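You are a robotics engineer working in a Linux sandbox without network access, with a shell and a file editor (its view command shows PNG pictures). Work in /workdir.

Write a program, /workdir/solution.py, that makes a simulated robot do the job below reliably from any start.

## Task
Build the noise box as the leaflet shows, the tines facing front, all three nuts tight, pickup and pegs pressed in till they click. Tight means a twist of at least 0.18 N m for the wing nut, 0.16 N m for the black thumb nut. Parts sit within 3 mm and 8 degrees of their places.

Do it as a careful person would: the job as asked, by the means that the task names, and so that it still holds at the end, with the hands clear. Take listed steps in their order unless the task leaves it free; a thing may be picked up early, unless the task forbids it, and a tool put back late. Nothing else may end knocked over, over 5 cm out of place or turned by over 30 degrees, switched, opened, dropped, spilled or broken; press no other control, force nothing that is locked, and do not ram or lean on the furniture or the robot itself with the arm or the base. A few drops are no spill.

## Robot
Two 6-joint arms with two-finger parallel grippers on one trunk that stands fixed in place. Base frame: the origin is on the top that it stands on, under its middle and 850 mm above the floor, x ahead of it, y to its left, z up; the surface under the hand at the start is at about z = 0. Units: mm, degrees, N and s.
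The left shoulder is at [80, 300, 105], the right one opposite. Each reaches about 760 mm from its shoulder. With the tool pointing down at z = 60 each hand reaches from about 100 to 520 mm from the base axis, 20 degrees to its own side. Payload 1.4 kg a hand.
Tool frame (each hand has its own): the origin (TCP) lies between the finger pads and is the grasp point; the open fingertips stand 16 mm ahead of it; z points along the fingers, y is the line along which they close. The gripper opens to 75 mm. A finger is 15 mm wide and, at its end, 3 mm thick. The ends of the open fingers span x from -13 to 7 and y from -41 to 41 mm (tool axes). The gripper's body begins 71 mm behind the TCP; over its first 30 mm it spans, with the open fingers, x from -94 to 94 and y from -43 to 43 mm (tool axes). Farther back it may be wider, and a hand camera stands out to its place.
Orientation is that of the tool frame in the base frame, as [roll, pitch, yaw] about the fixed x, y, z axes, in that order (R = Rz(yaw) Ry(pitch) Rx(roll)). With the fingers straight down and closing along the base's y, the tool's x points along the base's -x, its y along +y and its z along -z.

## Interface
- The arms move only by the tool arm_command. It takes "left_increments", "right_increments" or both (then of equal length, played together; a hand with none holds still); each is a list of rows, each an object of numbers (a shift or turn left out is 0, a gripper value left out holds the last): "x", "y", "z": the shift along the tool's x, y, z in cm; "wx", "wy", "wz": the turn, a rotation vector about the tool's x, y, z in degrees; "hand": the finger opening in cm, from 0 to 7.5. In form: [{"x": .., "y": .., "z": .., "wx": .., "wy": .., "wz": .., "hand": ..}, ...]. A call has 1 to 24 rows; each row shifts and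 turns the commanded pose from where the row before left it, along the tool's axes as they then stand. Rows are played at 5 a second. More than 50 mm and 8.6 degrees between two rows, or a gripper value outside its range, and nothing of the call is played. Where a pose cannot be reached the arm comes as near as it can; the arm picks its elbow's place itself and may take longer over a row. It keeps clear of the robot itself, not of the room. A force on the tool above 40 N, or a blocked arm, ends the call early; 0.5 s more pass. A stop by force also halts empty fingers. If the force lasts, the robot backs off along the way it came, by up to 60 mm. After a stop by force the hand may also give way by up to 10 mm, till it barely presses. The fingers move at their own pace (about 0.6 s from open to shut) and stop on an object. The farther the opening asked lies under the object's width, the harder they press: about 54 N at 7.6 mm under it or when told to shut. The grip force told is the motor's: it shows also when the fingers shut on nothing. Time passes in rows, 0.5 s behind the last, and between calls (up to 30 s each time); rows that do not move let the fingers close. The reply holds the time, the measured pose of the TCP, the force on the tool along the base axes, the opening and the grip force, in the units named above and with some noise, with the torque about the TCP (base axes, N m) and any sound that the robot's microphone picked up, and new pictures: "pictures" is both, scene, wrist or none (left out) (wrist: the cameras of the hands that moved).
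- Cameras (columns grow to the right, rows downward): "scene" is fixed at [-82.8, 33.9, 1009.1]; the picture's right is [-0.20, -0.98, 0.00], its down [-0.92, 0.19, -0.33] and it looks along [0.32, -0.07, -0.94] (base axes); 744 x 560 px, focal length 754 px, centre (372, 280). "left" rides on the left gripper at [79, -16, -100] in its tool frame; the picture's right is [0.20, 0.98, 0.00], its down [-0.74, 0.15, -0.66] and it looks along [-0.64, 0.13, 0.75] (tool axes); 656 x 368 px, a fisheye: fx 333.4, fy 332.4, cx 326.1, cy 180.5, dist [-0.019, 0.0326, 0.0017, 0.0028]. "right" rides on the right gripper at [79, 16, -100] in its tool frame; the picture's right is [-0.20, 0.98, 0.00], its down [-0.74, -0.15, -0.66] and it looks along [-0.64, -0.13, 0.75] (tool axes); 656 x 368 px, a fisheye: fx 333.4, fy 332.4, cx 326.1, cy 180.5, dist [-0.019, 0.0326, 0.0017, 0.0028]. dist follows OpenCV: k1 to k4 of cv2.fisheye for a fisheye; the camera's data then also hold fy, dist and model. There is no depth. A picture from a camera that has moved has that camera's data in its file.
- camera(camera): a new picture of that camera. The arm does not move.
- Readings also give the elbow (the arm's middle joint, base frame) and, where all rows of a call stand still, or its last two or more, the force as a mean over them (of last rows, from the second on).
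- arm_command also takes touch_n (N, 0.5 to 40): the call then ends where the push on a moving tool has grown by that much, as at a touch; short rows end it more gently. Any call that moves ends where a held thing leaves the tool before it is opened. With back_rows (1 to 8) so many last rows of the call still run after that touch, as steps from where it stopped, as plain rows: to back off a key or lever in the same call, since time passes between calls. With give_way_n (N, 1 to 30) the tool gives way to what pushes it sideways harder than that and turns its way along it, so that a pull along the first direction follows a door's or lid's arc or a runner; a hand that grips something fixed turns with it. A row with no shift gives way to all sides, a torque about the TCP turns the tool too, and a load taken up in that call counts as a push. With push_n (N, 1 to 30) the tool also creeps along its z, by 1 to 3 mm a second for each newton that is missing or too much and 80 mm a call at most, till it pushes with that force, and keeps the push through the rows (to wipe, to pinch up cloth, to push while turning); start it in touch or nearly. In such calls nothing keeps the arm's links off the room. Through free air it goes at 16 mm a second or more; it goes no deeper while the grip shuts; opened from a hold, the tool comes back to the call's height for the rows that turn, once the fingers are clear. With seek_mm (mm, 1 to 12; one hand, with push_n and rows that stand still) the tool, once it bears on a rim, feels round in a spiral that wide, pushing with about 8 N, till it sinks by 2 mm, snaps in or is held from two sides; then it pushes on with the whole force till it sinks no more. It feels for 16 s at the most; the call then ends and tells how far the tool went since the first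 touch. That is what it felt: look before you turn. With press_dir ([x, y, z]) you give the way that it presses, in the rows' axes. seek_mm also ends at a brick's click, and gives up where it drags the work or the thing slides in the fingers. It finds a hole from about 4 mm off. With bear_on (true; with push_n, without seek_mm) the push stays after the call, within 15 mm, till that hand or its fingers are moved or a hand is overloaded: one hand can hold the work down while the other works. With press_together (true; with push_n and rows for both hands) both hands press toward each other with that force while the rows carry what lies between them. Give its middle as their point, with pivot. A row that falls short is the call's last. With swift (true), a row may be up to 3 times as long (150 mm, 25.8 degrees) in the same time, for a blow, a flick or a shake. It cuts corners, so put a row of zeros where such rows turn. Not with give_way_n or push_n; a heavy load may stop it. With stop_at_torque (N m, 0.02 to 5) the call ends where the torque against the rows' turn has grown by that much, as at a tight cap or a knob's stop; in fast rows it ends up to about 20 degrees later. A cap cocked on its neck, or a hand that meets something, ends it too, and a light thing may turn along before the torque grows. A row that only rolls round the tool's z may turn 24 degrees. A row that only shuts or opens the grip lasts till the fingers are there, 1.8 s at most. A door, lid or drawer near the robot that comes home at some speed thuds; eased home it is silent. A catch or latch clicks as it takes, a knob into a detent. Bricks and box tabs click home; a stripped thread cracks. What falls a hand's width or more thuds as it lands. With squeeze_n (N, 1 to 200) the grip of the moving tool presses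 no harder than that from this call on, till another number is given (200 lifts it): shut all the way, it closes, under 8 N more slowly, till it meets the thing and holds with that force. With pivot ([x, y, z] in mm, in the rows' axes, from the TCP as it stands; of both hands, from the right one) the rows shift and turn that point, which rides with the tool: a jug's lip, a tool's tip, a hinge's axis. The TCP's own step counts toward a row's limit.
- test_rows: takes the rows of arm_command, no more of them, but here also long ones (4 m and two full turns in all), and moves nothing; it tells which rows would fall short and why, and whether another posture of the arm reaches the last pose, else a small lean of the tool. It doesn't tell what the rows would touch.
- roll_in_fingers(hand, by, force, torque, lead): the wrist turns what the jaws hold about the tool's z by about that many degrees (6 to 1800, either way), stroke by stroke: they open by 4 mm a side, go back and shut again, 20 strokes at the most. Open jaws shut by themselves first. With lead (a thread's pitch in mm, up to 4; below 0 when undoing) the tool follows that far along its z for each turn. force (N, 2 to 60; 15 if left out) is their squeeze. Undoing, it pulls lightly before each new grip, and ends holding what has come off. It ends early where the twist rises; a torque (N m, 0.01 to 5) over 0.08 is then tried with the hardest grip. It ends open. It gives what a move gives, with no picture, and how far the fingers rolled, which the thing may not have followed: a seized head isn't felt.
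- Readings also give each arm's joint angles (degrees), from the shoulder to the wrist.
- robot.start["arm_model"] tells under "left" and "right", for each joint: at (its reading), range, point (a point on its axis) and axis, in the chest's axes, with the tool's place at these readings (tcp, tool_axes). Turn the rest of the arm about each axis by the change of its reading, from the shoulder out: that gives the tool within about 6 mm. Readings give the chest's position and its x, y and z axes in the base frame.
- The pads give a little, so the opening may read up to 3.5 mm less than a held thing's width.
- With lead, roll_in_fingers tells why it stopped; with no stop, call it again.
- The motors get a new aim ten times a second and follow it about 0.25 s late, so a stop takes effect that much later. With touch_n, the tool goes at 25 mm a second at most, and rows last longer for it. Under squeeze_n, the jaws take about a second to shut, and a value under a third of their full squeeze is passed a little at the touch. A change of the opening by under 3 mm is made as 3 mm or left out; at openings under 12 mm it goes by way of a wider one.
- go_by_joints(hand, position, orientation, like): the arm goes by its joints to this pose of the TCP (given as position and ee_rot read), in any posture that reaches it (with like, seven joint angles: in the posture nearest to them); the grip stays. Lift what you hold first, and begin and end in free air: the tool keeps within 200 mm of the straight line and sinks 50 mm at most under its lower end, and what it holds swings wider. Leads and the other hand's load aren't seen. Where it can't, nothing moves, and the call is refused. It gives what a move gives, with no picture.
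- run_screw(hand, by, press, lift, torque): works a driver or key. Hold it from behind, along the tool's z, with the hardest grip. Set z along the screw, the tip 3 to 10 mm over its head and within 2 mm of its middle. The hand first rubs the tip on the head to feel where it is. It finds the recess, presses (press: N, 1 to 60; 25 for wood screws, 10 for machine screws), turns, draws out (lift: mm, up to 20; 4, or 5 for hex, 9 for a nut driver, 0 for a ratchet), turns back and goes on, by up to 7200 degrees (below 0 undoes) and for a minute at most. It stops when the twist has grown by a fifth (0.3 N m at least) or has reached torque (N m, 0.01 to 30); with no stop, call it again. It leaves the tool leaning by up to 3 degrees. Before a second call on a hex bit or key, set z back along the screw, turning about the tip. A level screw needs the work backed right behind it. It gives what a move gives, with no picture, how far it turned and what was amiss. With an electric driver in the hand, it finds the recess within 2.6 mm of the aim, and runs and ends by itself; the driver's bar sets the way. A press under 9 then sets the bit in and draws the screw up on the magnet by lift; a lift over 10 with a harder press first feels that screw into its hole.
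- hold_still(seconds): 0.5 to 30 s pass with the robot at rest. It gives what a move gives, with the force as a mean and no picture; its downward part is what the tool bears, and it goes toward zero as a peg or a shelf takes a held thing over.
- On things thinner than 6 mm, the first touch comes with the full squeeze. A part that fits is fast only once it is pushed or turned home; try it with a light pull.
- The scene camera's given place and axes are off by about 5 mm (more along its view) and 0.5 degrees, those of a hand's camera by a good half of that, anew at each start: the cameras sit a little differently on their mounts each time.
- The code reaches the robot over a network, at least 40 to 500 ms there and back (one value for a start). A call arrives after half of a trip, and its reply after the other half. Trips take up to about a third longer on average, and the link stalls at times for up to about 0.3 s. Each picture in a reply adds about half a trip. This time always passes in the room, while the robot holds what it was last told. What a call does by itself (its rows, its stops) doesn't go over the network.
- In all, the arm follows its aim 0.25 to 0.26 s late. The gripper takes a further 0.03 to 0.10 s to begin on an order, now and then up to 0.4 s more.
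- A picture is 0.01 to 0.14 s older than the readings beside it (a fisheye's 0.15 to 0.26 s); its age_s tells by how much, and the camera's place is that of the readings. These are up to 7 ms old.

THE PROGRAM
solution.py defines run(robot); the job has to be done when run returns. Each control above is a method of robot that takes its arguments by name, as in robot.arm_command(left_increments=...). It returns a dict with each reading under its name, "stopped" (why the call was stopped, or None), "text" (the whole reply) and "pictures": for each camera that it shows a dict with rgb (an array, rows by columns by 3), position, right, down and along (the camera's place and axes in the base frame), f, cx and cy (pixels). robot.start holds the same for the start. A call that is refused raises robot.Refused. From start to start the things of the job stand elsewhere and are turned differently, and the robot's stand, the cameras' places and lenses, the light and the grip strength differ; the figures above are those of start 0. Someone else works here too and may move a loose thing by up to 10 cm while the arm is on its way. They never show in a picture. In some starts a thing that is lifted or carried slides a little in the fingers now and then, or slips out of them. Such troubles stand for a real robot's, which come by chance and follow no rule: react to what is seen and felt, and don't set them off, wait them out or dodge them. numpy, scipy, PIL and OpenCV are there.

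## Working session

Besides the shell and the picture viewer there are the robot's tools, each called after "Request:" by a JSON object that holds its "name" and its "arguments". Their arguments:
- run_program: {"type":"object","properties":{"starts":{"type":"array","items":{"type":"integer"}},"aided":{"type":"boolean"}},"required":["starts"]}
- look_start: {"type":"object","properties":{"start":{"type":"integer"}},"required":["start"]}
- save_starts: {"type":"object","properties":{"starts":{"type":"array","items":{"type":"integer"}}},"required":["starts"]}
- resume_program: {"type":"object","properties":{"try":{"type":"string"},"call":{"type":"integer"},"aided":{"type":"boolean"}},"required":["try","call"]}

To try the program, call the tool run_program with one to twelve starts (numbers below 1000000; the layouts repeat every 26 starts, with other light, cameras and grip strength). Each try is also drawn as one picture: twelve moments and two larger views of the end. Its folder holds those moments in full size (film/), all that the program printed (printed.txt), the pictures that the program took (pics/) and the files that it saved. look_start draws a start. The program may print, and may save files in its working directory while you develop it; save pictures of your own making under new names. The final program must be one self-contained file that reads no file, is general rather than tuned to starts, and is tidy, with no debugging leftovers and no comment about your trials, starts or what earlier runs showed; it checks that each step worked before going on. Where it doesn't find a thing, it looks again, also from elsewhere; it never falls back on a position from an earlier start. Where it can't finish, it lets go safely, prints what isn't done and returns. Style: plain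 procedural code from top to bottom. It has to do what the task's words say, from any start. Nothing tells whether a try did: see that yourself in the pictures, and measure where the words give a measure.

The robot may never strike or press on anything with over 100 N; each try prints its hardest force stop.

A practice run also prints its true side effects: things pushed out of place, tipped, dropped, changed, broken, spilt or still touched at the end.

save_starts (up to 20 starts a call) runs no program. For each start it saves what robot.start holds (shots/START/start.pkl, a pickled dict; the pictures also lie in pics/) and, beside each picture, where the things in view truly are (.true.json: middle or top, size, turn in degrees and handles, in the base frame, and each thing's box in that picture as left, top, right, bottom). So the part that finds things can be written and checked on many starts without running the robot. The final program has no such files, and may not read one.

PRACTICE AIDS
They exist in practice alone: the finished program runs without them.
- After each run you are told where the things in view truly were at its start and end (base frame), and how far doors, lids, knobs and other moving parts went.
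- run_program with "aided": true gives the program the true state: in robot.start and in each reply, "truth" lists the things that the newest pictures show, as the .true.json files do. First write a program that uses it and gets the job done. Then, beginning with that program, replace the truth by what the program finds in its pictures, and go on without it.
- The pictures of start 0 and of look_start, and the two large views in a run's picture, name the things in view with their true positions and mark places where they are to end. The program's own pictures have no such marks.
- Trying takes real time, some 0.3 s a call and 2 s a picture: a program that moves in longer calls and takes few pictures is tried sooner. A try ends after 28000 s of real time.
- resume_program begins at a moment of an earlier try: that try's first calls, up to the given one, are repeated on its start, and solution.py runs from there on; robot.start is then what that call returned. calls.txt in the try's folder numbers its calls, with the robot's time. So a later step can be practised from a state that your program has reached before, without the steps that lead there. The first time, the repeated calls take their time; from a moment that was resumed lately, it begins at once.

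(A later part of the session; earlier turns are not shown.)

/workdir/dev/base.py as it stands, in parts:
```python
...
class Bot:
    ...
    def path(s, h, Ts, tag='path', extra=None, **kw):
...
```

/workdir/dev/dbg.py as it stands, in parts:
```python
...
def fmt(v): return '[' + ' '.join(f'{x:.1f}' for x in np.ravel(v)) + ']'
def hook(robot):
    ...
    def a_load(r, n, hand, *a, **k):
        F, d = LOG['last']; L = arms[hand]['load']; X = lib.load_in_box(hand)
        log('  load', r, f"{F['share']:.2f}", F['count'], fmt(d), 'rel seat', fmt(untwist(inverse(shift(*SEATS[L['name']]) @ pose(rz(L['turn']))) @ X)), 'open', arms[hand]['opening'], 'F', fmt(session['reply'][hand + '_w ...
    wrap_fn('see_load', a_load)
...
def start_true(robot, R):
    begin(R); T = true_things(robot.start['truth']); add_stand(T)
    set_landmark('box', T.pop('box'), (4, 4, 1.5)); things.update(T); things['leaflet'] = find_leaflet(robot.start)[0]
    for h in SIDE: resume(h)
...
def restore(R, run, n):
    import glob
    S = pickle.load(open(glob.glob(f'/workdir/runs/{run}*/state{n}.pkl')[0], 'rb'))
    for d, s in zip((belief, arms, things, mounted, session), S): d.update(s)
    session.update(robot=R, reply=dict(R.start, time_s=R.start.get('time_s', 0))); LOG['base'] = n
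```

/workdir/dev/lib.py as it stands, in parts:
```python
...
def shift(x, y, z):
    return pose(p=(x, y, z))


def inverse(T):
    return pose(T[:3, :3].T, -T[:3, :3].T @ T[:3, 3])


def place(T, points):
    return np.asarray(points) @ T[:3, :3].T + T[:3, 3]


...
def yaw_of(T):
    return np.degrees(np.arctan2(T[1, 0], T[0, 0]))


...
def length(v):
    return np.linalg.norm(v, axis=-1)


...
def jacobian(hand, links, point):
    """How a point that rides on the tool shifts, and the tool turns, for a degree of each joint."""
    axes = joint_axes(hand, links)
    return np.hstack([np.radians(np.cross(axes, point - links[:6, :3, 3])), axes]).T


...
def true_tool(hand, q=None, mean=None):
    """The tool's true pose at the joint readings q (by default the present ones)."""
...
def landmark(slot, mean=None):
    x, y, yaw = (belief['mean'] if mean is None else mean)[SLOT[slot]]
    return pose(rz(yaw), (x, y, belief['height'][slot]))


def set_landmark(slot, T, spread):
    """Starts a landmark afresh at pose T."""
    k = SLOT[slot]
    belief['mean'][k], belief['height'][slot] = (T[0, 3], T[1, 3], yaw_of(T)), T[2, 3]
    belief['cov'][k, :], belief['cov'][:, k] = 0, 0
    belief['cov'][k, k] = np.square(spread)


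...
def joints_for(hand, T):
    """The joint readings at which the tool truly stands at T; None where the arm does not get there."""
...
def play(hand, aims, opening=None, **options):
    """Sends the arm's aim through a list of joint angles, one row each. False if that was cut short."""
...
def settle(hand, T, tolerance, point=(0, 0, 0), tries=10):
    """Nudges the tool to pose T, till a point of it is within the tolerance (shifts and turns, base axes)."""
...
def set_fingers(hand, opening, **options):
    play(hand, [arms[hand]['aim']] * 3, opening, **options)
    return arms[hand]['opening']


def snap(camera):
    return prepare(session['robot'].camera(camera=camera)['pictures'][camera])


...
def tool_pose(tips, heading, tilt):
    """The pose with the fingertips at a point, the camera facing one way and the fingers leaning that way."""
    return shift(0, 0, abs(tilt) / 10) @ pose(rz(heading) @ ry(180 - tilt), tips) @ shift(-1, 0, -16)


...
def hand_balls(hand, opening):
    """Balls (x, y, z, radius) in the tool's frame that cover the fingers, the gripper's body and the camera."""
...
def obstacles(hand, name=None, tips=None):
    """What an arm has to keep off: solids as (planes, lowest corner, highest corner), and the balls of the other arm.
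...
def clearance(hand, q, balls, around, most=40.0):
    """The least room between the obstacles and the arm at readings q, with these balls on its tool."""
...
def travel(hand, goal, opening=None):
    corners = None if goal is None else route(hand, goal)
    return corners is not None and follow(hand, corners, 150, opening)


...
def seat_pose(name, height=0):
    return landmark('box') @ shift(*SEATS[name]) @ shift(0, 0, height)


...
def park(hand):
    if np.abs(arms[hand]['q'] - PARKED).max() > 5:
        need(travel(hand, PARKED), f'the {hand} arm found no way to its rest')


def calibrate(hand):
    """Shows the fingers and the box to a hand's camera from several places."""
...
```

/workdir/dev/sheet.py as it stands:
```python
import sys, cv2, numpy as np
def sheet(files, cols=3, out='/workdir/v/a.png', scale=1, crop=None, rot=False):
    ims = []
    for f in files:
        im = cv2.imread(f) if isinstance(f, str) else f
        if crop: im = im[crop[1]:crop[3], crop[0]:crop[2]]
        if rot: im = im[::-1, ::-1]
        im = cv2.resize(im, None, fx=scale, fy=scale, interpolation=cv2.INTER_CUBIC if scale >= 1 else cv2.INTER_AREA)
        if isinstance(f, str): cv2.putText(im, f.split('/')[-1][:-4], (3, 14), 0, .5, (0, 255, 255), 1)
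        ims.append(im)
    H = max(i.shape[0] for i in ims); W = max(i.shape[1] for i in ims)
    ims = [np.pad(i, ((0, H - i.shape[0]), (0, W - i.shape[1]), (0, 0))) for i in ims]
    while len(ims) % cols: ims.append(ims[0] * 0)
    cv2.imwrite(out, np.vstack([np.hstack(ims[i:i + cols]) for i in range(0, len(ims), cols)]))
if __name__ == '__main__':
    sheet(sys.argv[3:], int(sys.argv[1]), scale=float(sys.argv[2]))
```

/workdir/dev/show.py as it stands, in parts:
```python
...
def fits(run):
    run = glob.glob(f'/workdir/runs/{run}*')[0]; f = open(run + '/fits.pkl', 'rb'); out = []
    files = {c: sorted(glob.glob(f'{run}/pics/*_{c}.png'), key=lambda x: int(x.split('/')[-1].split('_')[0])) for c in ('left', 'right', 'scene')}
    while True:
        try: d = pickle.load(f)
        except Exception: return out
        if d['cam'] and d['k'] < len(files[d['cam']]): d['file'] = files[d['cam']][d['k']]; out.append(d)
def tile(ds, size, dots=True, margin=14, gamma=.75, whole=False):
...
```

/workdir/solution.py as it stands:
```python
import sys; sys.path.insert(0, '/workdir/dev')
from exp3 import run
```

Request:
{"name": "run_program", "arguments": {"starts": [3,7], "aided": true}}

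```text
start 3: the program ran to its end; ended at 525 s after 289 calls; force stops 0; side effects: none; picture: runs/015_start3/film.png
truly, at the start (base frame, mm): noise box body middle [232.0, 4.0, 55.0], turned -98.0 degrees; walnut bridge middle [408.0, -264.0, 5.0], turned -112.0 degrees; tine comb middle [404.0, 125.0, 5.0], turned -71.0 degrees; long black sleeve middle [89.0, -121.0, 15.0], turned -70.0 degrees; large bell middle [217.0, -316.0, 12.0], turned -125.0 degrees; short white sleeve middle [231.0, -246.0, 11.0], turned -97.0 degrees; small bell middle [339.0, -266.0, 10.0], turned -88.0 degrees; wing nut middle [417.0, 24.0, 9.0], turned -34.0 degrees; wing nut middle [402.0, -62.0, 9.0], turned 11.0 degrees; orange pickup middle [409.0, -145.0, 11.0], turned -88.0 degrees; black thumb nut middle [363.0, -166.0, 5.0], turned -82.0 degrees; short spring peg middle [239.0, 231.0, 36.0], turned -86.0 degrees; long spring peg middle [279.0, 277.0, 50.0], turned -86.0 degrees; red tone peg middle [192.0, 272.0, 35.0], turned -86.0 degrees; yellow tone peg middle [282.0, 233.0, 43.0], turned -86.0 degrees; green tone peg middle [195.0, 228.0, 51.0], turned -86.0 degrees
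truly, at the end (base frame, mm): noise box body middle [232.0, 5.0, 55.0], turned -98.0 degrees; walnut bridge middle [229.0, 73.0, 48.0], turned -98.0 degrees; tine comb middle [205.0, 77.0, 57.0], turned -98.0 degrees; long black sleeve middle [89.0, -121.0, 15.0], turned -70.0 degrees; large bell middle [217.0, -316.0, 12.0], turned -125.0 degrees; short white sleeve middle [231.0, -246.0, 11.0], turned -97.0 degrees; small bell middle [339.0, -266.0, 10.0], turned -88.0 degrees; wing nut middle [233.0, 103.0, 70.0], turned 17.0 degrees; wing nut middle [402.0, -62.0, 9.0], turned 11.0 degrees; orange pickup middle [409.0, -145.0, 11.0], turned -88.0 degrees; black thumb nut middle [363.0, -166.0, 5.0], turned -82.0 degrees; short spring peg middle [239.0, 231.0, 36.0], turned -86.0 degrees; long spring peg middle [279.0, 277.0, 50.0], turned -86.0 degrees; red tone peg middle [192.0, 272.0, 35.0], turned -86.0 degrees; yellow tone peg middle [282.0, 233.0, 43.0], turned -86.0 degrees; green tone peg middle [195.0, 228.0, 51.0], turned -86.0 degrees
  !! call 285 arm_command stopped in row 6 (left hand): the torque grew by the amount asked; the commanded pose is now the measured one []

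start 7: the program ran to its end; ended at 627 s after 306 calls; force stops 0; side effects: none; picture: runs/015_start7/film.png
truly, at the start (base frame, mm): noise box body middle [197.0, -7.0, 55.0], turned -74.0 degrees; walnut bridge middle [348.0, -293.0, 5.0], turned -89.0 degrees; tine comb middle [392.0, 127.0, 5.0], turned -92.0 degrees; long black sleeve middle [215.0, -191.0, 15.0], turned -107.0 degrees; large bell middle [195.0, -314.0, 12.0], turned -93.0 degrees; short white sleeve middle [201.0, -231.0, 11.0], turned -113.0 degrees; small bell middle [284.0, -350.0, 10.0], turned -115.0 degrees; wing nut middle [387.0, -11.0, 9.0], turned 15.0 degrees; wing nut middle [380.0, -104.0, 9.0], turned -18.0 degrees; orange pickup middle [392.0, -161.0, 11.0], turned -81.0 degrees; black thumb nut middle [297.0, -251.0, 5.0], turned -84.0 degrees; short spring peg middle [305.0, 227.0, 36.0], turned -89.0 degrees; long spring peg middle [348.0, 272.0, 50.0], turned -89.0 degrees; red tone peg middle [260.0, 270.0, 35.0], turned -89.0 degrees; yellow tone peg middle [349.0, 228.0, 43.0], turned -89.0 degrees; green tone peg middle [261.0, 226.0, 51.0], turned -89.0 degrees
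truly, at the end (base frame, mm): noise box body middle [198.0, -7.0, 55.0], turned -74.0 degrees; walnut bridge middle [167.0, 54.0, 48.0], turned 106.0 degrees; tine comb middle [144.0, 47.0, 57.0], turned -74.0 degrees; long black sleeve middle [215.0, -191.0, 15.0], turned -107.0 degrees; large bell middle [195.0, -314.0, 12.0], turned -93.0 degrees; short white sleeve middle [201.0, -231.0, 11.0], turned -113.0 degrees; small bell middle [284.0, -350.0, 10.0], turned -115.0 degrees; wing nut middle [159.0, 83.0, 70.0], turned 128.0 degrees; wing nut middle [380.0, -104.0, 9.0], turned -18.0 degrees; orange pickup middle [392.0, -161.0, 11.0], turned -81.0 degrees; black thumb nut middle [297.0, -251.0, 5.0], turned -84.0 degrees; short spring peg middle [305.0, 227.0, 36.0], turned -89.0 degrees; long spring peg middle [348.0, 272.0, 50.0], turned -89.0 degrees; red tone peg middle [260.0, 270.0, 35.0], turned -89.0 degrees; yellow tone peg middle [349.0, 228.0, 43.0], turned -89.0 degrees; green tone peg middle [261.0, 226.0, 51.0], turned -89.0 degrees
  !! call 302 arm_command stopped in row 8 (right hand): the torque grew by the amount asked; the commanded pose is now the measured one []
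```

```bash
cd /workdir; sed -n '/nut on stud/,$p' runs/015_start3/log.txt | grep -v "see box\|STATE\|^\[[0-9 s]*\] $" | cut -c1-230 | awk 'NR<14 || /stroke|after|STOP|SOUND|mounted/' | tail -62; echo; sed -n '/nut on stud/,$p' runs/015_start7/log.txt | grep -v "see box" | tail -12 | cut -c1-300; grep "see bridge\|see comb\|PLAN\|mounted [bc]" runs/015_start[37]/log.txt | cut -c15-
```

```text
[141 217s] before stroke 0 of 180 tips in box [-97.2 -12.8 29.0] q [42.9 2.8 110.0 71.4 98.7 79.7] aim-q [0.0 0.5 0.2 -0.5 0.1 0.1] F [-0.9 1.0 0.7] T [-0.11, -0.12, 0.0] box [239.1 -2.4 -99.5]
[143 227s] after True tips in box [-100.0 -9.9 28.5] q [50.0 1.3 111.7 71.2 82.4 -92.5] aim-q [0.2 -0.1 0.8 -1.1 -0.2 -0.4] F [1.8 -0.7 3.7] T [0.01, -0.03, 0.04] box [239.1 -2.4 -99.5]
[144 227s]   load True 0.85 70 [0.0 -0.0 0.0 0.0 0.0 -0.0] rel seat [0.4 0.0 6.3 0.3 0.1 -177.1] open 12.2 F [1.8 -0.7 3.7]
[146 229s]   mounted left wing nut True 0.78 83 rel seat [-0.3 0.3 6.5 0.7 0.0 -42.4]
[149 239s]   mounted left wing nut True 0.77 72 rel seat [-0.2 0.1 5.1 0.5 0.3 -43.0]
[151 243s]  settle True 2 [-0.1 -0.1 -0.5 -0.4 -0.5 1.4]
[153 244s]   load True 0.63 48 [0.0 -0.0 0.0 -0.0 0.0 0.1] rel seat [-0.5 0.4 5.0 0.6 0.3 -42.9] open 12.2 F [-0.4 -1.0 0.5]
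[153 244s] before stroke 1 of 180 tips in box [-98.9 -11.2 28.0] q [36.9 3.8 110.3 70.5 90.1 73.2] aim-q [-0.1 -0.0 -0.2 0.0 -0.0 0.2] F [-0.4 -1.0 0.5] T [-0.02, 0.01, -0.01] box [239.7 -2.5 -99.6]
[155 252s] after True tips in box [-97.5 -12.1 27.6] q [56.1 0.2 114.1 68.2 91.0 -86.9] aim-q [0.0 0.4 0.4 -0.5 0.2 -0.6] F [0.0 -1.1 3.5] T [0.0, 0.05, 0.06] box [239.7 -2.5 -99.6]
[156 252s]   load True 0.70 53 [-0.1 -0.1 0.0 0.0 -0.0 -0.0] rel seat [0.9 -0.5 4.5 -0.5 -0.4 137.9] open 12.2 F [0.0 -1.1 3.5]
[158 254s]   mounted left wing nut True 0.79 75 rel seat [0.8 -0.6 4.4 -0.1 -0.6 137.2]
[161 264s]   mounted left wing nut True 0.83 85 rel seat [0.9 -0.6 6.5 0.7 -0.3 136.8]
[163 268s]  settle True 2 [-0.4 -0.5 0.4 -0.6 -0.6 0.8]
[165 269s] before stroke 2 of 180 tips in box [-98.7 -11.5 25.1] q [36.9 4.0 110.8 70.0 89.9 73.4] aim-q [-0.1 -0.2 -0.2 0.1 -0.1 0.0] F [-0.7 -0.8 0.0] T [-0.05, -0.05, 0.01] box [239.7 -2.8 -99.6]
[167 277s] after True tips in box [-97.6 -12.3 24.4] q [56.5 0.4 114.7 67.5 91.6 -86.6] aim-q [0.0 0.6 0.1 -0.3 -0.3 -0.4] F [-0.1 -0.4 1.7] T [0.09, 0.09, 0.06] box [239.7 -2.8 -99.6]
[170 279s]   mounted left wing nut True 0.74 78 rel seat [-0.8 0.7 6.2 0.8 0.5 -42.7]
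[173 289s]   mounted left wing nut True 0.68 63 rel seat [-0.7 0.6 4.1 0.3 0.9 -43.9]
[177 294s] before stroke 3 of 180 tips in box [-98.1 -11.9 28.0] q [37.2 3.8 110.2 70.7 90.2 73.8] aim-q [-0.0 0.0 -0.2 0.1 0.1 -0.1] F [0.1 -1.1 0.7] T [-0.07, -0.04, 0.03] box [239.5 -2.9 -99.6]
[179 302s] after True tips in box [-99.3 -10.8 27.8] q [55.9 0.1 114.2 68.2 91.2 -86.9] aim-q [0.2 0.7 0.1 -0.2 0.2 -0.4] F [-1.2 0.4 1.2] T [-0.04, 0.01, 0.05] box [239.5 -2.9 -99.6]
[182 304s]   mounted left wing nut True 0.80 75 rel seat [0.7 -0.3 3.7 -0.4 -0.4 136.9]
[185 314s]   mounted left wing nut True 0.78 80 rel seat [0.6 -0.4 5.2 -0.3 -0.1 137.3]
[191 323s] before stroke 4 of 180 tips in box [-98.1 -12.0 24.6] q [36.9 4.4 110.5 70.2 89.6 72.7] aim-q [-0.0 -0.1 -0.2 -0.1 -0.1 -0.3] F [-0.5 0.5 0.6] T [-0.11, -0.08, 0.01] box [240.4 -2.8 -99.5]
[193 331s] after True tips in box [-98.2 -11.7 24.1] q [56.0 0.0 115.2 67.2 91.2 -88.0] aim-q [0.2 0.6 0.1 -0.3 -0.1 -0.0] F [-0.9 0.7 2.8] T [0.14, 0.1, -0.01] box [240.4 -2.8 -99.5]
[196 332s]   mounted left wing nut True 0.74 77 rel seat [-0.5 0.5 5.0 0.5 0.1 -43.2]
[199 343s]   mounted left wing nut True 0.74 68 rel seat [-0.4 0.5 3.1 0.9 0.2 -44.1]
[202 346s] before stroke 5 of 180 tips in box [-98.7 -11.4 25.7] q [37.3 3.9 110.6 70.1 90.4 73.0] aim-q [-0.0 -0.1 -0.2 0.1 0.0 0.1] F [1.4 -0.5 0.3] T [-0.08, -0.04, 0.04] box [240.0 -3.2 -99.6]
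[204 354s] after True tips in box [-98.1 -11.9 25.1] q [55.8 -0.6 115.5 66.9 90.7 -88.0] aim-q [0.1 0.8 -0.1 -0.2 0.0 -0.4] F [-0.6 1.0 1.5] T [0.06, 0.05, 0.08] box [240.0 -3.2 -99.6]
[207 356s]   mounted left wing nut True 0.78 73 rel seat [0.5 -0.2 2.8 0.1 -0.9 136.1]
[210 366s]   mounted left wing nut True 0.75 76 rel seat [0.5 -0.3 4.2 0.1 -0.3 135.8]
[213 369s] before stroke 6 of 180 tips in box [-98.0 -11.9 24.5] q [37.1 3.8 111.1 69.6 90.1 73.1] aim-q [-0.1 0.1 -0.1 -0.1 0.0 -0.1] F [0.3 -0.3 -0.8] T [-0.07, -0.12, 0.0] box [240.2 -3.3 -99.6]
[215 377s] after True tips in box [-98.7 -11.5 23.9] q [55.6 0.6 114.5 67.9 90.7 -87.8] aim-q [0.1 0.5 0.2 -0.4 -0.1 -0.6] F [-1.1 -0.4 3.3] T [0.03, 0.08, 0.04] box [240.2 -3.3 -99.6]
[218 379s]   mounted left wing nut True 0.75 77 rel seat [-0.4 0.3 3.6 0.2 -0.6 -43.1]
[221 389s]   mounted left wing nut True 0.71 67 rel seat [-0.4 0.3 2.2 0.2 -0.2 -43.8]
[226 396s] before stroke 7 of 180 tips in box [-99.5 -10.5 24.5] q [36.9 3.7 111.1 69.6 90.2 73.7] aim-q [0.1 -0.1 -0.2 0.0 -0.0 -0.1] F [1.1 0.2 -0.6] T [-0.04, 0.01, -0.01] box [240.2 -3.4 -99.5]
[228 404s] after True tips in box [-96.8 -12.9 24.1] q [55.7 0.4 114.6 67.6 90.2 -86.7] aim-q [-0.1 0.5 0.3 -0.3 0.1 -0.8] F [-1.3 1.2 2.2] T [0.05, 0.09, 0.06] box [240.2 -3.4 -99.5]
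[231 406s]   mounted left wing nut True 0.76 72 rel seat [0.9 -0.5 1.5 -0.7 -0.4 137.2]
[234 416s]   mounted left wing nut True 0.78 80 rel seat [0.9 -0.5 3.6 -0.4 0.0 137.3]
[237 420s] before stroke 8 of 180 tips in box [-99.7 -10.6 22.0] q [36.8 3.9 111.6 69.3 90.2 74.7] aim-q [0.1 -0.1 -0.2 -0.0 -0.1 -0.0] F [1.6 0.6 -0.1] T [-0.1, -0.02, -0.02] box [240.2 -3.8 -99.6]
[239 428s] after True tips in box [-96.3 -13.6 21.4] q [56.3 0.9 114.8 67.0 90.8 -85.2] aim-q [-0.2 0.4 0.3 -0.5 -0.3 -0.8] F [0.4 0.7 3.5] T [0.18, 0.14, 0.03] box [240.2 -3.8 -99.6]
[242 429s]   mounted left wing nut True 0.77 81 rel seat [-0.4 0.1 2.5 0.6 0.6 -41.9]
[245 439s]   mounted left wing nut True 0.69 66 rel seat [-0.3 0.2 1.5 0.3 0.5 -42.2]
[248 443s] before stroke 9 of 180 tips in box [-98.6 -11.3 23.7] q [37.0 3.6 111.4 69.6 90.1 75.3] aim-q [0.0 -0.0 -0.1 -0.1 0.1 -0.2] F [1.1 0.1 -0.2] T [-0.07, 0.01, 0.06] box [239.7 -3.9 -99.6]
[250 451s] after True tips in box [-97.4 -12.3 23.1] q [56.4 0.9 114.6 67.3 91.4 -84.6] aim-q [-0.3 0.5 0.2 -0.3 -0.2 -1.1] F [0.8 0.6 3.8] T [0.06, 0.07, 0.04] box [239.7 -3.9 -99.6]
[253 453s]   mounted left wing nut True 0.82 77 rel seat [0.5 -0.2 0.7 -0.1 -0.7 139.0]
[256 463s]   mounted left wing nut True 0.81 82 rel seat [0.5 -0.1 2.1 -0.2 -0.4 138.8]
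[259 467s] before stroke 10 of 180 tips in box [-98.6 -11.3 22.4] q [37.1 3.3 112.1 69.1 90.2 76.4] aim-q [-0.0 0.1 -0.2 -0.1 -0.0 -0.2] F [0.5 0.8 0.1] T [-0.08, -0.03, 0.0] box [239.7 -4.0 -99.6]
[261 474s] after True tips in box [-97.3 -12.3 21.9] q [56.1 1.2 114.5 67.2 90.9 -83.9] aim-q [-0.3 0.3 0.3 -0.5 -0.5 -1.1] F [0.7 0.0 2.8] T [0.05, 0.08, 0.03] box [239.7 -4.0 -99.6]
[264 476s]   mounted left wing nut True 0.73 74 rel seat [-0.2 0.2 1.5 0.4 0.3 -39.6]
[267 486s]   mounted left wing nut True 0.72 67 rel seat [-0.1 0.2 0.6 0.4 0.3 -40.4]
[272 494s] before stroke 11 of 180 tips in box [-98.2 -11.9 22.7] q [37.3 3.4 111.9 69.4 90.2 76.6] aim-q [-0.1 0.0 -0.3 0.1 0.0 -0.1] F [0.0 0.1 0.1] T [-0.09, -0.04, 0.03] box [239.7 -3.9 -99.6]
[274 502s] after True tips in box [-97.9 -12.0 22.3] q [56.3 1.0 114.7 67.0 91.5 -83.5] aim-q [-0.5 0.3 0.3 -0.4 -0.6 -1.4] F [0.2 0.0 2.3] T [0.04, 0.05, 0.05] box [239.7 -3.9 -99.6]
[277 503s]   mounted left wing nut True 0.78 68 rel seat [0.2 -0.1 0.2 0.5 -0.4 141.1]
[280 513s]   mounted left wing nut True 0.76 76 rel seat [0.3 -0.2 1.1 0.7 0.3 140.5]
[284 519s] before stroke 12 of 180 tips in box [-98.2 -11.9 21.3] q [37.4 3.1 112.5 69.0 90.5 78.2] aim-q [-0.2 -0.1 -0.3 0.0 -0.0 -0.2] F [1.6 1.1 1.1] T [-0.08, -0.01, -0.01] box [239.6 -3.8 -99.6]
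[285 522s] STOP stopped in row 6 (left hand): the torque grew by the amount asked; the commanded pose is now the measured one
[286 523s] after False tips in box [-98.7 -12.1 21.4] q [39.2 7.2 107.9 69.2 90.5 50.7] aim-q [-0.1 -0.1 -0.2 -0.1 -0.0 -0.1] F [-0.6 0.5 -1.6] T [-0.08, -0.07, 0.05] box [239.6 -3.8 -99.6]
[289 525s]   mounted left wing nut True 0.66 68 rel seat [0.3 -0.4 0.6 0.6 0.5 114.2]

[303 624s] after False tips in box [-101.5 -13.1 22.2] q [79.8 34.1 69.4 75.0 88.4 -44.2] aim-q [-0.0 -0.1 -0.2 0.0 -0.0 -0.1] F [0.4 1.0 0.7] T [-0.07, 0.07, -0.04] box [192.4 -6.7 -73.2]
[303 624s] : [0.4, 1.0, 0.7]
right_wrist_torque: [-0.07, 0.07, -0.04]
right_opening: 12.3
right_finger_force: 56.2
right_joint angles: [79.8, 34.1, 0.0, 69.4, 75.0, 88.4, -44.2]
right_elbow: [89.8, -135.1, 323.8]
chest position: [-0.0, 0.1, 104.8]
chest axes: [[1.0, 0.0, 0.0], [0.0, 1.0, 0.0], [0.0, 0.0, 1.0]]
[304 624s]   load False 0.44 35 [-0.0 0.2 -0.0 -0.0 0.0 0.0] rel seat [3.3 1.4 0.2 0.8 1.4 -160.2] open 12.3 F [0.4 1.0 0.7]
[306 626s]   mounted left wing nut True 0.70 75 rel seat [3.2 1.0 4.6 0.5 2.5 -158.9]
[306 626s] STATE 306 released
3/log.txt:[28 52s] PLAN bridge ('right', [8.5, 11.1, 8.0, 180.0, 180.0])
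3/log.txt:[30 57s]   see bridge True 0.76 126 [-0.1 0.9 -0.8 0.0 -0.0 -0.6] grow -0.41
3/log.txt:[32 59s]   see bridge True 0.76 180 [-1.6 -0.3 -1.0 -0.0 -0.1 -0.1] grow -0.22
3/log.txt:[34 62s]   see bridge True 0.73 187 [-0.5 -0.5 -1.2 -0.1 -0.1 -0.3] grow -0.08
3/log.txt:[36 64s]   see bridge True 0.87 226 [-0.1 0.0 -0.5 0.1 -0.2 -0.4] grow -0.24
3/log.txt:[84 133s]   mounted bridge True 0.98 118 rel seat [-0.8 0.5 -2.2 -0.2 0.4 -0.1]
3/log.txt:[84 133s] PLAN comb ('left', [8.5, 8.9, 0.0, 0.0, 0.0])
3/log.txt:[87 143s]   see comb True 0.86 489 [1.5 -0.1 -0.7 0.0 0.1 -1.4] grow -0.11
3/log.txt:[89 146s]   see comb True 0.78 532 [0.3 -0.2 -0.6 -0.0 0.2 -0.1] grow -0.17
3/log.txt:[91 148s]   see comb True 0.76 572 [-0.1 0.1 -0.4 0.0 0.2 -0.0] grow -0.25
3/log.txt:[93 150s]   see comb True 0.77 594 [-0.1 0.4 -0.2 0.1 0.3 -0.1] grow -0.24
3/log.txt:[114 177s]   mounted comb True 0.84 506 rel seat [-0.4 -0.4 -0.5 -0.0 0.0 -0.0]
3/log.txt:[114 177s] PLAN left wing nut ('left', [9.3, 7.5, 8.0, 0.0, 60.0])
7/log.txt:[29 60s] PLAN bridge ('right', [9.6, 10.6, 8.0, 0.0, 180.0])
7/log.txt:[31 65s]   see bridge True 0.88 149 [1.5 0.5 -1.7 -0.3 -0.3 0.8] grow -0.23
7/log.txt:[33 68s]   see bridge True 0.86 203 [-0.3 0.3 -0.5 -0.1 -0.0 -0.1] grow -0.21
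7/log.txt:[35 71s]   see bridge True 0.74 191 [-0.4 -0.1 -0.5 -0.0 -0.0 -0.0] grow -0.20
7/log.txt:[37 74s]   see bridge True 0.73 190 [0.0 0.1 -0.3 -0.0 0.0 -0.1] grow -0.21
7/log.txt:[64 120s]   mounted bridge True 0.95 115 rel seat [0.5 -0.3 0.0 -1.1 -0.6 179.8]
7/log.txt:[64 120s] PLAN comb ('left', [8.5, 8.5, 0.0, 0.0, 0.0])
7/log.txt:[68 134s]   see comb True 0.85 497 [-0.0 -0.4 -0.8 -0.1 0.0 1.2] grow -0.05
7/log.txt:[70 137s]   see comb True 0.77 521 [0.2 0.0 -0.4 0.1 0.1 -0.0] grow -0.14
7/log.txt:[72 140s]   see comb True 0.76 571 [0.4 0.2 -0.1 0.2 0.1 -0.1] grow -0.19
7/log.txt:[74 143s]   see comb True 0.75 580 [-0.3 -0.2 0.1 0.2 0.1 0.0] grow -0.19
7/log.txt:[127 226s]   mounted comb True 0.81 459 rel seat [0.2 0.4 -0.5 -0.0 -0.0 -0.2]
7/log.txt:[127 226s] PLAN left wing nut ('right', [9.1, 7.9, 0.0, 0.0, 150.0])
```

```bash
cd /workdir; cat > dev/exp4.py <<'EOF'
from dbg import *
def run(robot):
    R = hook(robot); restore(R, '015_start3', 289); hand = 'left'; name = 'left wing nut'
    X = mounted[name]; yaw = yaw_of(X); tips = GRIPS[name][0]
    def at(a, z=0): return seat_pose(name, z) @ tool_pose(tips, yaw + a, 0)
    base = min((0, 180), key=lambda a: length(gap(true_tool(hand), at(a))[3:]))
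    lib.settle(hand, at(base, .5), (.8, .8, .8, 1.5, 1.5, 2)); lib.set_fingers(hand, 0)
    def rep(a):
        r = session['reply']; T = inverse(landmark('box')) @ true_tool(hand)
        print(a, 'tool turn', round(gap(at(base), true_tool(hand))[5], 1), 'aim-q6', round((arms[hand]['aim'] - arms[hand]['q'])[5], 1), 'Tz', r[hand + '_wrist_torque'][2], 'F', fmt(r[hand + '_wrist_force']), r[hand + '_opening'], [l for l in r['text'].split('\n') if 'sound' in l.lower() or 'heard' in l])
    for a in [10, 20, 30, 40, 30, 20, 15, 10, 5, 2, 0, -2, -4, -6, -8, -10, -13, -16, -20, -25, -30, -35, -40, -50, -60, -70]:
        q = joints_for(hand, at(base + a, -10)) + REST; lib.play(hand, [q] * 4); rep(a)
        if a in (0, -10, -20, -40, -70):
            k = SLOT['box']; belief['cov'][k, k] += (1, 1, 1); lib.see(hand, lib.snap(hand), 'box'); print('   box', fmt(belief['mean'][k]))
    print(session['reply']['text'][:700])
EOF
printf "import sys; sys.path.insert(0, '/workdir/dev')\nfrom exp4 import run\n" > solution.py
```

```text
(no output)
```

Request:
{"name": "resume_program", "arguments": {"try": "015_start3", "call": 289, "aided": true}}

```text
start 3: the program ran to its end; ended at 572 s after 35 calls; force stops 0; side effects: nb wing1 is still touched; picture: runs/016_start3/film.png
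truly, at the start (base frame, mm): noise box body middle [232.0, 4.0, 55.0], turned -98.0 degrees; walnut bridge middle [408.0, -264.0, 5.0], turned -112.0 degrees; tine comb middle [404.0, 125.0, 5.0], turned -71.0 degrees; long black sleeve middle [89.0, -121.0, 15.0], turned -70.0 degrees; large bell middle [217.0, -316.0, 12.0], turned -125.0 degrees; short white sleeve middle [231.0, -246.0, 11.0], turned -97.0 degrees; small bell middle [339.0, -266.0, 10.0], turned -88.0 degrees; wing nut middle [417.0, 24.0, 9.0], turned -34.0 degrees; wing nut middle [402.0, -62.0, 9.0], turned 11.0 degrees; orange pickup middle [409.0, -145.0, 11.0], turned -88.0 degrees; black thumb nut middle [363.0, -166.0, 5.0], turned -82.0 degrees; short spring peg middle [239.0, 231.0, 36.0], turned -86.0 degrees; long spring peg middle [279.0, 277.0, 50.0], turned -86.0 degrees; red tone peg middle [192.0, 272.0, 35.0], turned -86.0 degrees; yellow tone peg middle [282.0, 233.0, 43.0], turned -86.0 degrees; green tone peg middle [195.0, 228.0, 51.0], turned -86.0 degrees
truly, at the end (base frame, mm): noise box body middle [232.0, 5.0, 55.0], turned -98.0 degrees; walnut bridge middle [229.0, 73.0, 48.0], turned -98.0 degrees; tine comb middle [205.0, 77.0, 57.0], turned -98.0 degrees; long black sleeve middle [89.0, -121.0, 15.0], turned -70.0 degrees; large bell middle [217.0, -316.0, 12.0], turned -125.0 degrees; short white sleeve middle [231.0, -246.0, 11.0], turned -97.0 degrees; small bell middle [339.0, -266.0, 10.0], turned -88.0 degrees; wing nut middle [233.0, 103.0, 70.0], turned -23.0 degrees; wing nut middle [402.0, -62.0, 9.0], turned 11.0 degrees; orange pickup middle [409.0, -145.0, 11.0], turned -88.0 degrees; black thumb nut middle [363.0, -166.0, 5.0], turned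 -82.0 degrees; short spring peg middle [239.0, 231.0, 36.0], turned -86.0 degrees; long spring peg middle [279.0, 277.0, 50.0], turned -86.0 degrees; red tone peg middle [192.0, 272.0, 35.0], turned -86.0 degrees; yellow tone peg middle [282.0, 233.0, 43.0], turned -86.0 degrees; green tone peg middle [195.0, 228.0, 51.0], turned -86.0 degrees
10 tool turn 6.8 aim-q6 2.7 Tz -0.27 F [2.4 -0.3 8.4] 12.5 []
20 tool turn 17.4 aim-q6 2.2 Tz -0.12 F [0.2 1.8 8.8] 12.5 []
30 tool turn 28.0 aim-q6 1.7 Tz -0.05 F [-0.4 0.2 9.0] 12.5 []
40 tool turn 38.4 aim-q6 1.5 Tz -0.02 F [1.5 0.6 7.7] 12.5 []
30 tool turn 31.6 aim-q6 -1.5 Tz 0.07 F [-0.5 0.3 5.3] 12.5 []
20 tool turn 22.0 aim-q6 -1.6 Tz 0.13 F [-0.6 -0.7 4.7] 12.5 []
15 tool turn 17.4 aim-q6 -1.9 Tz 0.17 F [-0.1 1.0 4.9] 12.5 []
10 tool turn 12.4 aim-q6 -1.9 Tz 0.17 F [-1.4 1.8 6.1] 12.5 []
5 tool turn 7.9 aim-q6 -2.3 Tz 0.2 F [-0.9 1.1 5.4] 12.5 []
2 tool turn 5.0 aim-q6 -2.4 Tz 0.2 F [-0.3 1.2 5.3] 12.5 []
0 tool turn 2.9 aim-q6 -2.2 Tz 0.24 F [-0.5 0.4 5.5] 12.5 []
   box [239.9 -3.7 -99.8]
-2 tool turn 1.0 aim-q6 -2.4 Tz 0.29 F [-0.1 1.5 5.4] 12.5 []
-4 tool turn -1.0 aim-q6 -2.3 Tz 0.27 F [-1.6 0.1 6.3] 12.5 []
-6 tool turn -2.7 aim-q6 -2.6 Tz 0.28 F [-1.9 0.7 6.3] 12.5 []
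-8 tool turn -4.6 aim-q6 -2.7 Tz 0.26 F [0.1 0.5 5.4] 12.5 []
-10 tool turn -6.2 aim-q6 -3.1 Tz 0.28 F [-0.6 1.6 6.2] 12.5 []
   box [239.6 -3.5 -99.9]
-13 tool turn -9.6 aim-q6 -2.8 Tz 0.27 F [-0.7 0.6 5.5] 12.5 []
-16 tool turn -12.8 aim-q6 -2.6 Tz 0.28 F [-0.8 -0.7 5.5] 12.8 []
-20 tool turn -17.3 aim-q6 -2.2 Tz 0.24 F [-0.9 1.0 4.9] 12.8 []
   box [239.4 -3.5 -99.9]
-25 tool turn -22.3 aim-q6 -2.3 Tz 0.21 F [-0.9 0.6 4.6] 12.8 []
-30 tool turn -26.3 aim-q6 -3.1 Tz 0.32 F [-2.0 0.9 4.2] 12.8 []
-35 tool turn -30.8 aim-q6 -3.5 Tz 0.36 F [-0.2 1.2 5.2] 13.0 []
-40 tool turn -35.7 aim-q6 -3.6 Tz 0.47 F [-1.1 1.2 4.0] 13.0 []
   box [239.2 -3.5 -100.0]
-50 tool turn -44.8 aim-q6 -4.2 Tz 0.62 F [-1.5 2.6 3.7] 13.0 []
-60 tool turn -53.8 aim-q6 -5.1 Tz 0.8 F [-1.5 3.5 4.4] 13.0 []
-70 tool turn -63.3 aim-q6 -5.4 Tz 0.86 F [-1.0 4.1 3.4] 13.2 []
   box [238.7 -3.1 -100.2]
time_s: 571.8
left_position: [238.5, 116.9, 79.0]
left_ee_rot: [-179.6, -2.7, 130.6]
left_wrist_force: [-1.0, 4.1, 3.4]
left_mean force: [0.49, 2.75, 4.81]
left_wrist_torque: [-0.33, 0.1, 0.86]
left_opening: 13.2
left_finger_force: 52.7
left_joint angles: [46.2, 9.5, 0.0, 105.3, 67.9, 89.8, -3.2]
left_elbow: [104.1, 254.1, 365.0]
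right_position: [290.5, -300.7, 348.7]
right_ee_rot: [179.9, 50.6, -180.0]
right_wrist_force: [0.1, -0.2, -0.2]
right_mean force: [0.21, 0.08, -0.1]
right_wrist_torque: [0.04, -0.02, 0.03]
right_opening: 32.0
right_finger_force: 0.0
right_joint angles: [-0.5, -25.1, 0.0, 79.5, 74.9, 89.5, -0.3]
right_elbow: [-32.0, -299.0, 343.9]
left joints allow a turn about the t
```

```bash
cd /workdir; cat > dev/exp5.py <<'EOF'
from dbg import *
def run(robot):
    R = hook(robot); start_true(robot, R); rng = np.random.default_rng(int(abs(things['bridge'][0, 3])))
    for h in SIDE: lib.calibrate(h); lib.park(h)
    for hand, names in (('right', ['bridge', 'pickup', 'black sleeve', 'large bell', 'white sleeve', 'small bell', 'thumb nut', 'right wing nut']), ('left', ['comb', 'left wing nut', *PEG_LENGTHS])):
        lib.set_fingers(hand, 75); around = obstacles(hand); balls = hand_balls(hand, 75)
        for name in names:
            top = SHAPES[name]['points'][:, 2].max(); set_landmark('part', things[name], (2, 2, 2 if name in ('bridge', 'comb') or 'wing' in name else .01))
            for tilts in ((-20, 10), (10, 30), (30, 50), (-10, 40)):
                opts = []
                for k in range(150):
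                    back = rng.uniform(5, 50 + top); T = tool_pose(place(things[name], (0, 0, top * .5)), rng.uniform(-180, 180), rng.uniform(*tilts)) @ shift(rng.uniform(0, 30), 0, -back); q = joints_for(hand, T)
                    if q is not None and clearance(hand, q, balls, around) > 12 and (place(T, balls[:, :3])[:, 2] - balls[:, 3]).min() > 12: opts.append((back, q))
                if not opts or not lib.travel(hand, min(opts, key=lambda o: o[0])[1]): continue
                p = lib.snap(hand); lib.see(hand, p, 'box'); lib.see(hand, p, name); things[name] = landmark('part')
        lib.park(hand)
EOF
printf "import sys; sys.path.insert(0, '/workdir/dev')\nfrom exp5 import run\n" > solution.py
```

```text
(no output)
```

Request:
{"name": "run_program", "arguments": {"starts": [7,13], "aided": true}}

```text
start 7: the program ran to its end; ended at 522 s after 184 calls; force stops 0; side effects: none; picture: runs/017_start7/film.png
truly, at the start (base frame, mm): noise box body middle [197.0, -7.0, 55.0], turned -74.0 degrees; walnut bridge middle [348.0, -293.0, 5.0], turned -89.0 degrees; tine comb middle [392.0, 127.0, 5.0], turned -92.0 degrees; long black sleeve middle [215.0, -191.0, 15.0], turned -107.0 degrees; large bell middle [195.0, -314.0, 12.0], turned -93.0 degrees; short white sleeve middle [201.0, -231.0, 11.0], turned -113.0 degrees; small bell middle [284.0, -350.0, 10.0], turned -115.0 degrees; wing nut middle [387.0, -11.0, 9.0], turned 15.0 degrees; wing nut middle [380.0, -104.0, 9.0], turned -18.0 degrees; orange pickup middle [392.0, -161.0, 11.0], turned -81.0 degrees; black thumb nut middle [297.0, -251.0, 5.0], turned -84.0 degrees; short spring peg middle [305.0, 227.0, 36.0], turned -89.0 degrees; long spring peg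 middle [348.0, 272.0, 50.0], turned -89.0 degrees; red tone peg middle [260.0, 270.0, 35.0], turned -89.0 degrees; yellow tone peg middle [349.0, 228.0, 43.0], turned -89.0 degrees; green tone peg middle [261.0, 226.0, 51.0], turned -89.0 degrees
truly, at the end (base frame, mm): noise box body middle [197.0, -7.0, 55.0], turned -74.0 degrees; walnut bridge middle [348.0, -293.0, 5.0], turned -89.0 degrees; tine comb middle [392.0, 127.0, 5.0], turned -92.0 degrees; long black sleeve middle [215.0, -191.0, 15.0], turned -107.0 degrees; large bell middle [195.0, -314.0, 12.0], turned -93.0 degrees; short white sleeve middle [201.0, -231.0, 11.0], turned -113.0 degrees; small bell middle [200.0, -395.0, 10.0], turned -115.0 degrees; wing nut middle [387.0, -11.0, 9.0], turned 15.0 degrees; wing nut middle [380.0, -104.0, 9.0], turned -18.0 degrees; orange pickup middle [392.0, -161.0, 11.0], turned -81.0 degrees; black thumb nut middle [297.0, -251.0, 5.0], turned -84.0 degrees; short spring peg middle [305.0, 227.0, 36.0], turned -89.0 degrees; long spring peg middle [348.0, 272.0, 50.0], turned -89.0 degrees; red tone peg middle [260.0, 270.0, 35.0], turned -89.0 degrees; yellow tone peg middle [349.0, 228.0, 43.0], turned -89.0 degrees; green tone peg middle [261.0, 226.0, 51.0], turned -89.0 degrees

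start 13: the program ran to its end; ended at 543 s after 185 calls; force stops 0; side effects: none; picture: runs/017_start13/film.png
truly, at the start (base frame, mm): noise box body middle [203.0, -24.0, 55.0], turned -98.0 degrees; walnut bridge middle [452.0, -285.0, 5.0], turned -84.0 degrees; tine comb middle [367.0, 68.0, 5.0], turned -113.0 degrees; long black sleeve middle [201.0, -206.0, 15.0], turned -85.0 degrees; large bell middle [233.0, -297.0, 12.0], turned -99.0 degrees; short white sleeve middle [325.0, -134.0, 11.0], turned -89.0 degrees; small bell middle [329.0, -280.0, 10.0], turned -57.0 degrees; wing nut middle [392.0, -52.0, 9.0], turned 1.0 degrees; wing nut middle [384.0, -143.0, 9.0], turned 2.0 degrees; orange pickup middle [339.0, -84.0, 11.0], turned -92.0 degrees; black thumb nut middle [367.0, -197.0, 5.0], turned -111.0 degrees; short spring peg middle [240.0, 208.0, 36.0], turned -68.0 degrees; long spring peg middle [264.0, 265.0, 50.0], turned -68.0 degrees; red tone peg middle [183.0, 232.0, 35.0], turned -68.0 degrees; yellow tone peg middle [281.0, 225.0, 43.0], turned -68.0 degrees; green tone peg middle [199.0, 192.0, 51.0], turned -68.0 degrees
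truly, at the end (base frame, mm): noise box body middle [203.0, -24.0, 55.0], turned -98.0 degrees; walnut bridge middle [452.0, -285.0, 5.0], turned -84.0 degrees; tine comb middle [367.0, 68.0, 5.0], turned -113.0 degrees; long black sleeve middle [201.0, -206.0, 15.0], turned -85.0 degrees; large bell middle [233.0, -297.0, 12.0], turned -99.0 degrees; short white sleeve middle [325.0, -134.0, 11.0], turned -89.0 degrees; small bell middle [329.0, -280.0, 10.0], turned -57.0 degrees; wing nut middle [392.0, -52.0, 9.0], turned 1.0 degrees; wing nut middle [384.0, -143.0, 9.0], turned 2.0 degrees; orange pickup middle [339.0, -84.0, 11.0], turned -92.0 degrees; black thumb nut middle [367.0, -197.0, 5.0], turned -111.0 degrees; short spring peg middle [240.0, 208.0, 36.0], turned -68.0 degrees; long spring peg middle [264.0, 265.0, 50.0], turned -68.0 degrees; red tone peg middle [183.0, 232.0, 35.0], turned -68.0 degrees; yellow tone peg middle [281.0, 225.0, 43.0], turned -68.0 degrees; green tone peg middle [199.0, 192.0, 51.0], turned -68.0 degrees
```

```bash
cd /workdir; python3 - <<'EOF'
import sys; sys.path.insert(0,'dev')
from show import *
F = fits('017_start13'); ims=[]
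for name in ['pickup','black sleeve','large bell','white sleeve','small bell','thumb nut','right wing nut','left wing nut']:
    ds=[d for d in F if d['name']==name]
    ims += [tile([d],260,dots=(i==0), margin=10) for i,d in enumerate((ds[0],ds[1],ds[2]))]
sheet(ims,6)
EOF
```

```text
(no output)
```

View /workdir/v/a.png

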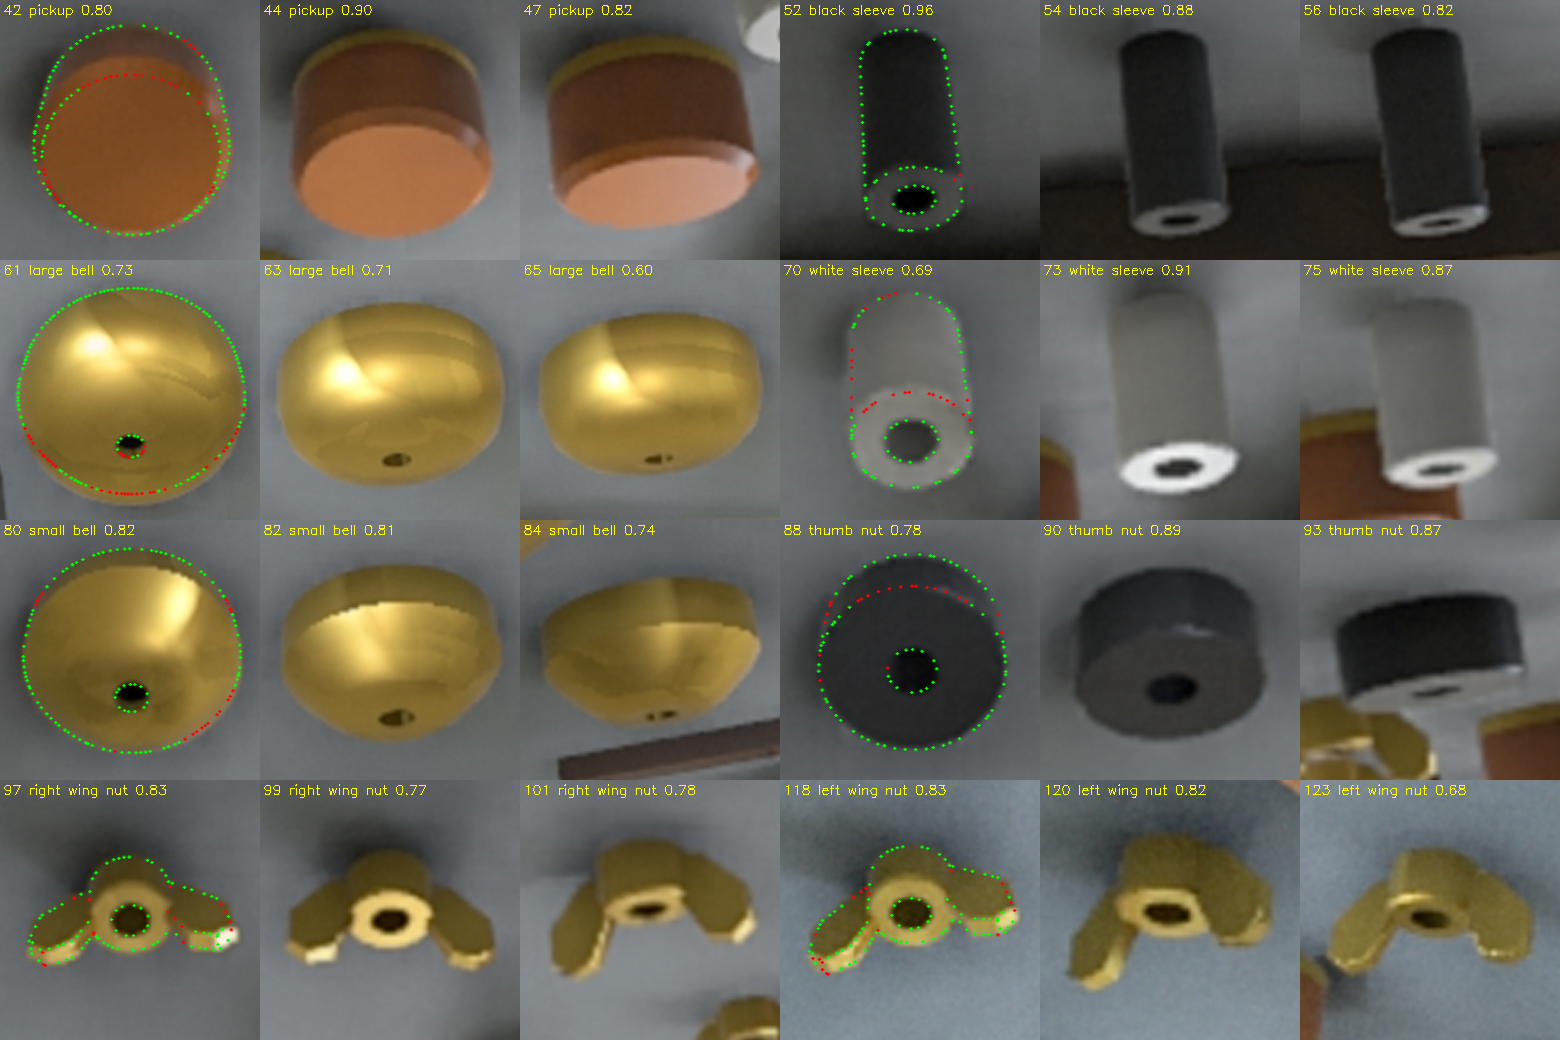

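```bash
cd /workdir; python3 - <<'EOF'
import sys; sys.path.insert(0,'dev')
from show import *
F = fits('017_start7'); ims=[]
for name in ['red peg','yellow peg','blue peg','short spring','long spring']:
    ds=[d for d in F if d['name']==name]
    ims += [tile([d],340,dots=(i==1), margin=14)[::-1,::-1] for i,d in enumerate((ds[1],ds[2]))]
ds=[d for d in F if d['name']=='comb']; ims += [tile([ds[2]],340,dots=False)[::-1,::-1]]
ds=[d for d in F if d['name']=='bridge']; ims += [tile([ds[2]],340,dots=False)[::-1,::-1]]
sheet(ims,4)
EOF
```

```text
(no output)
```

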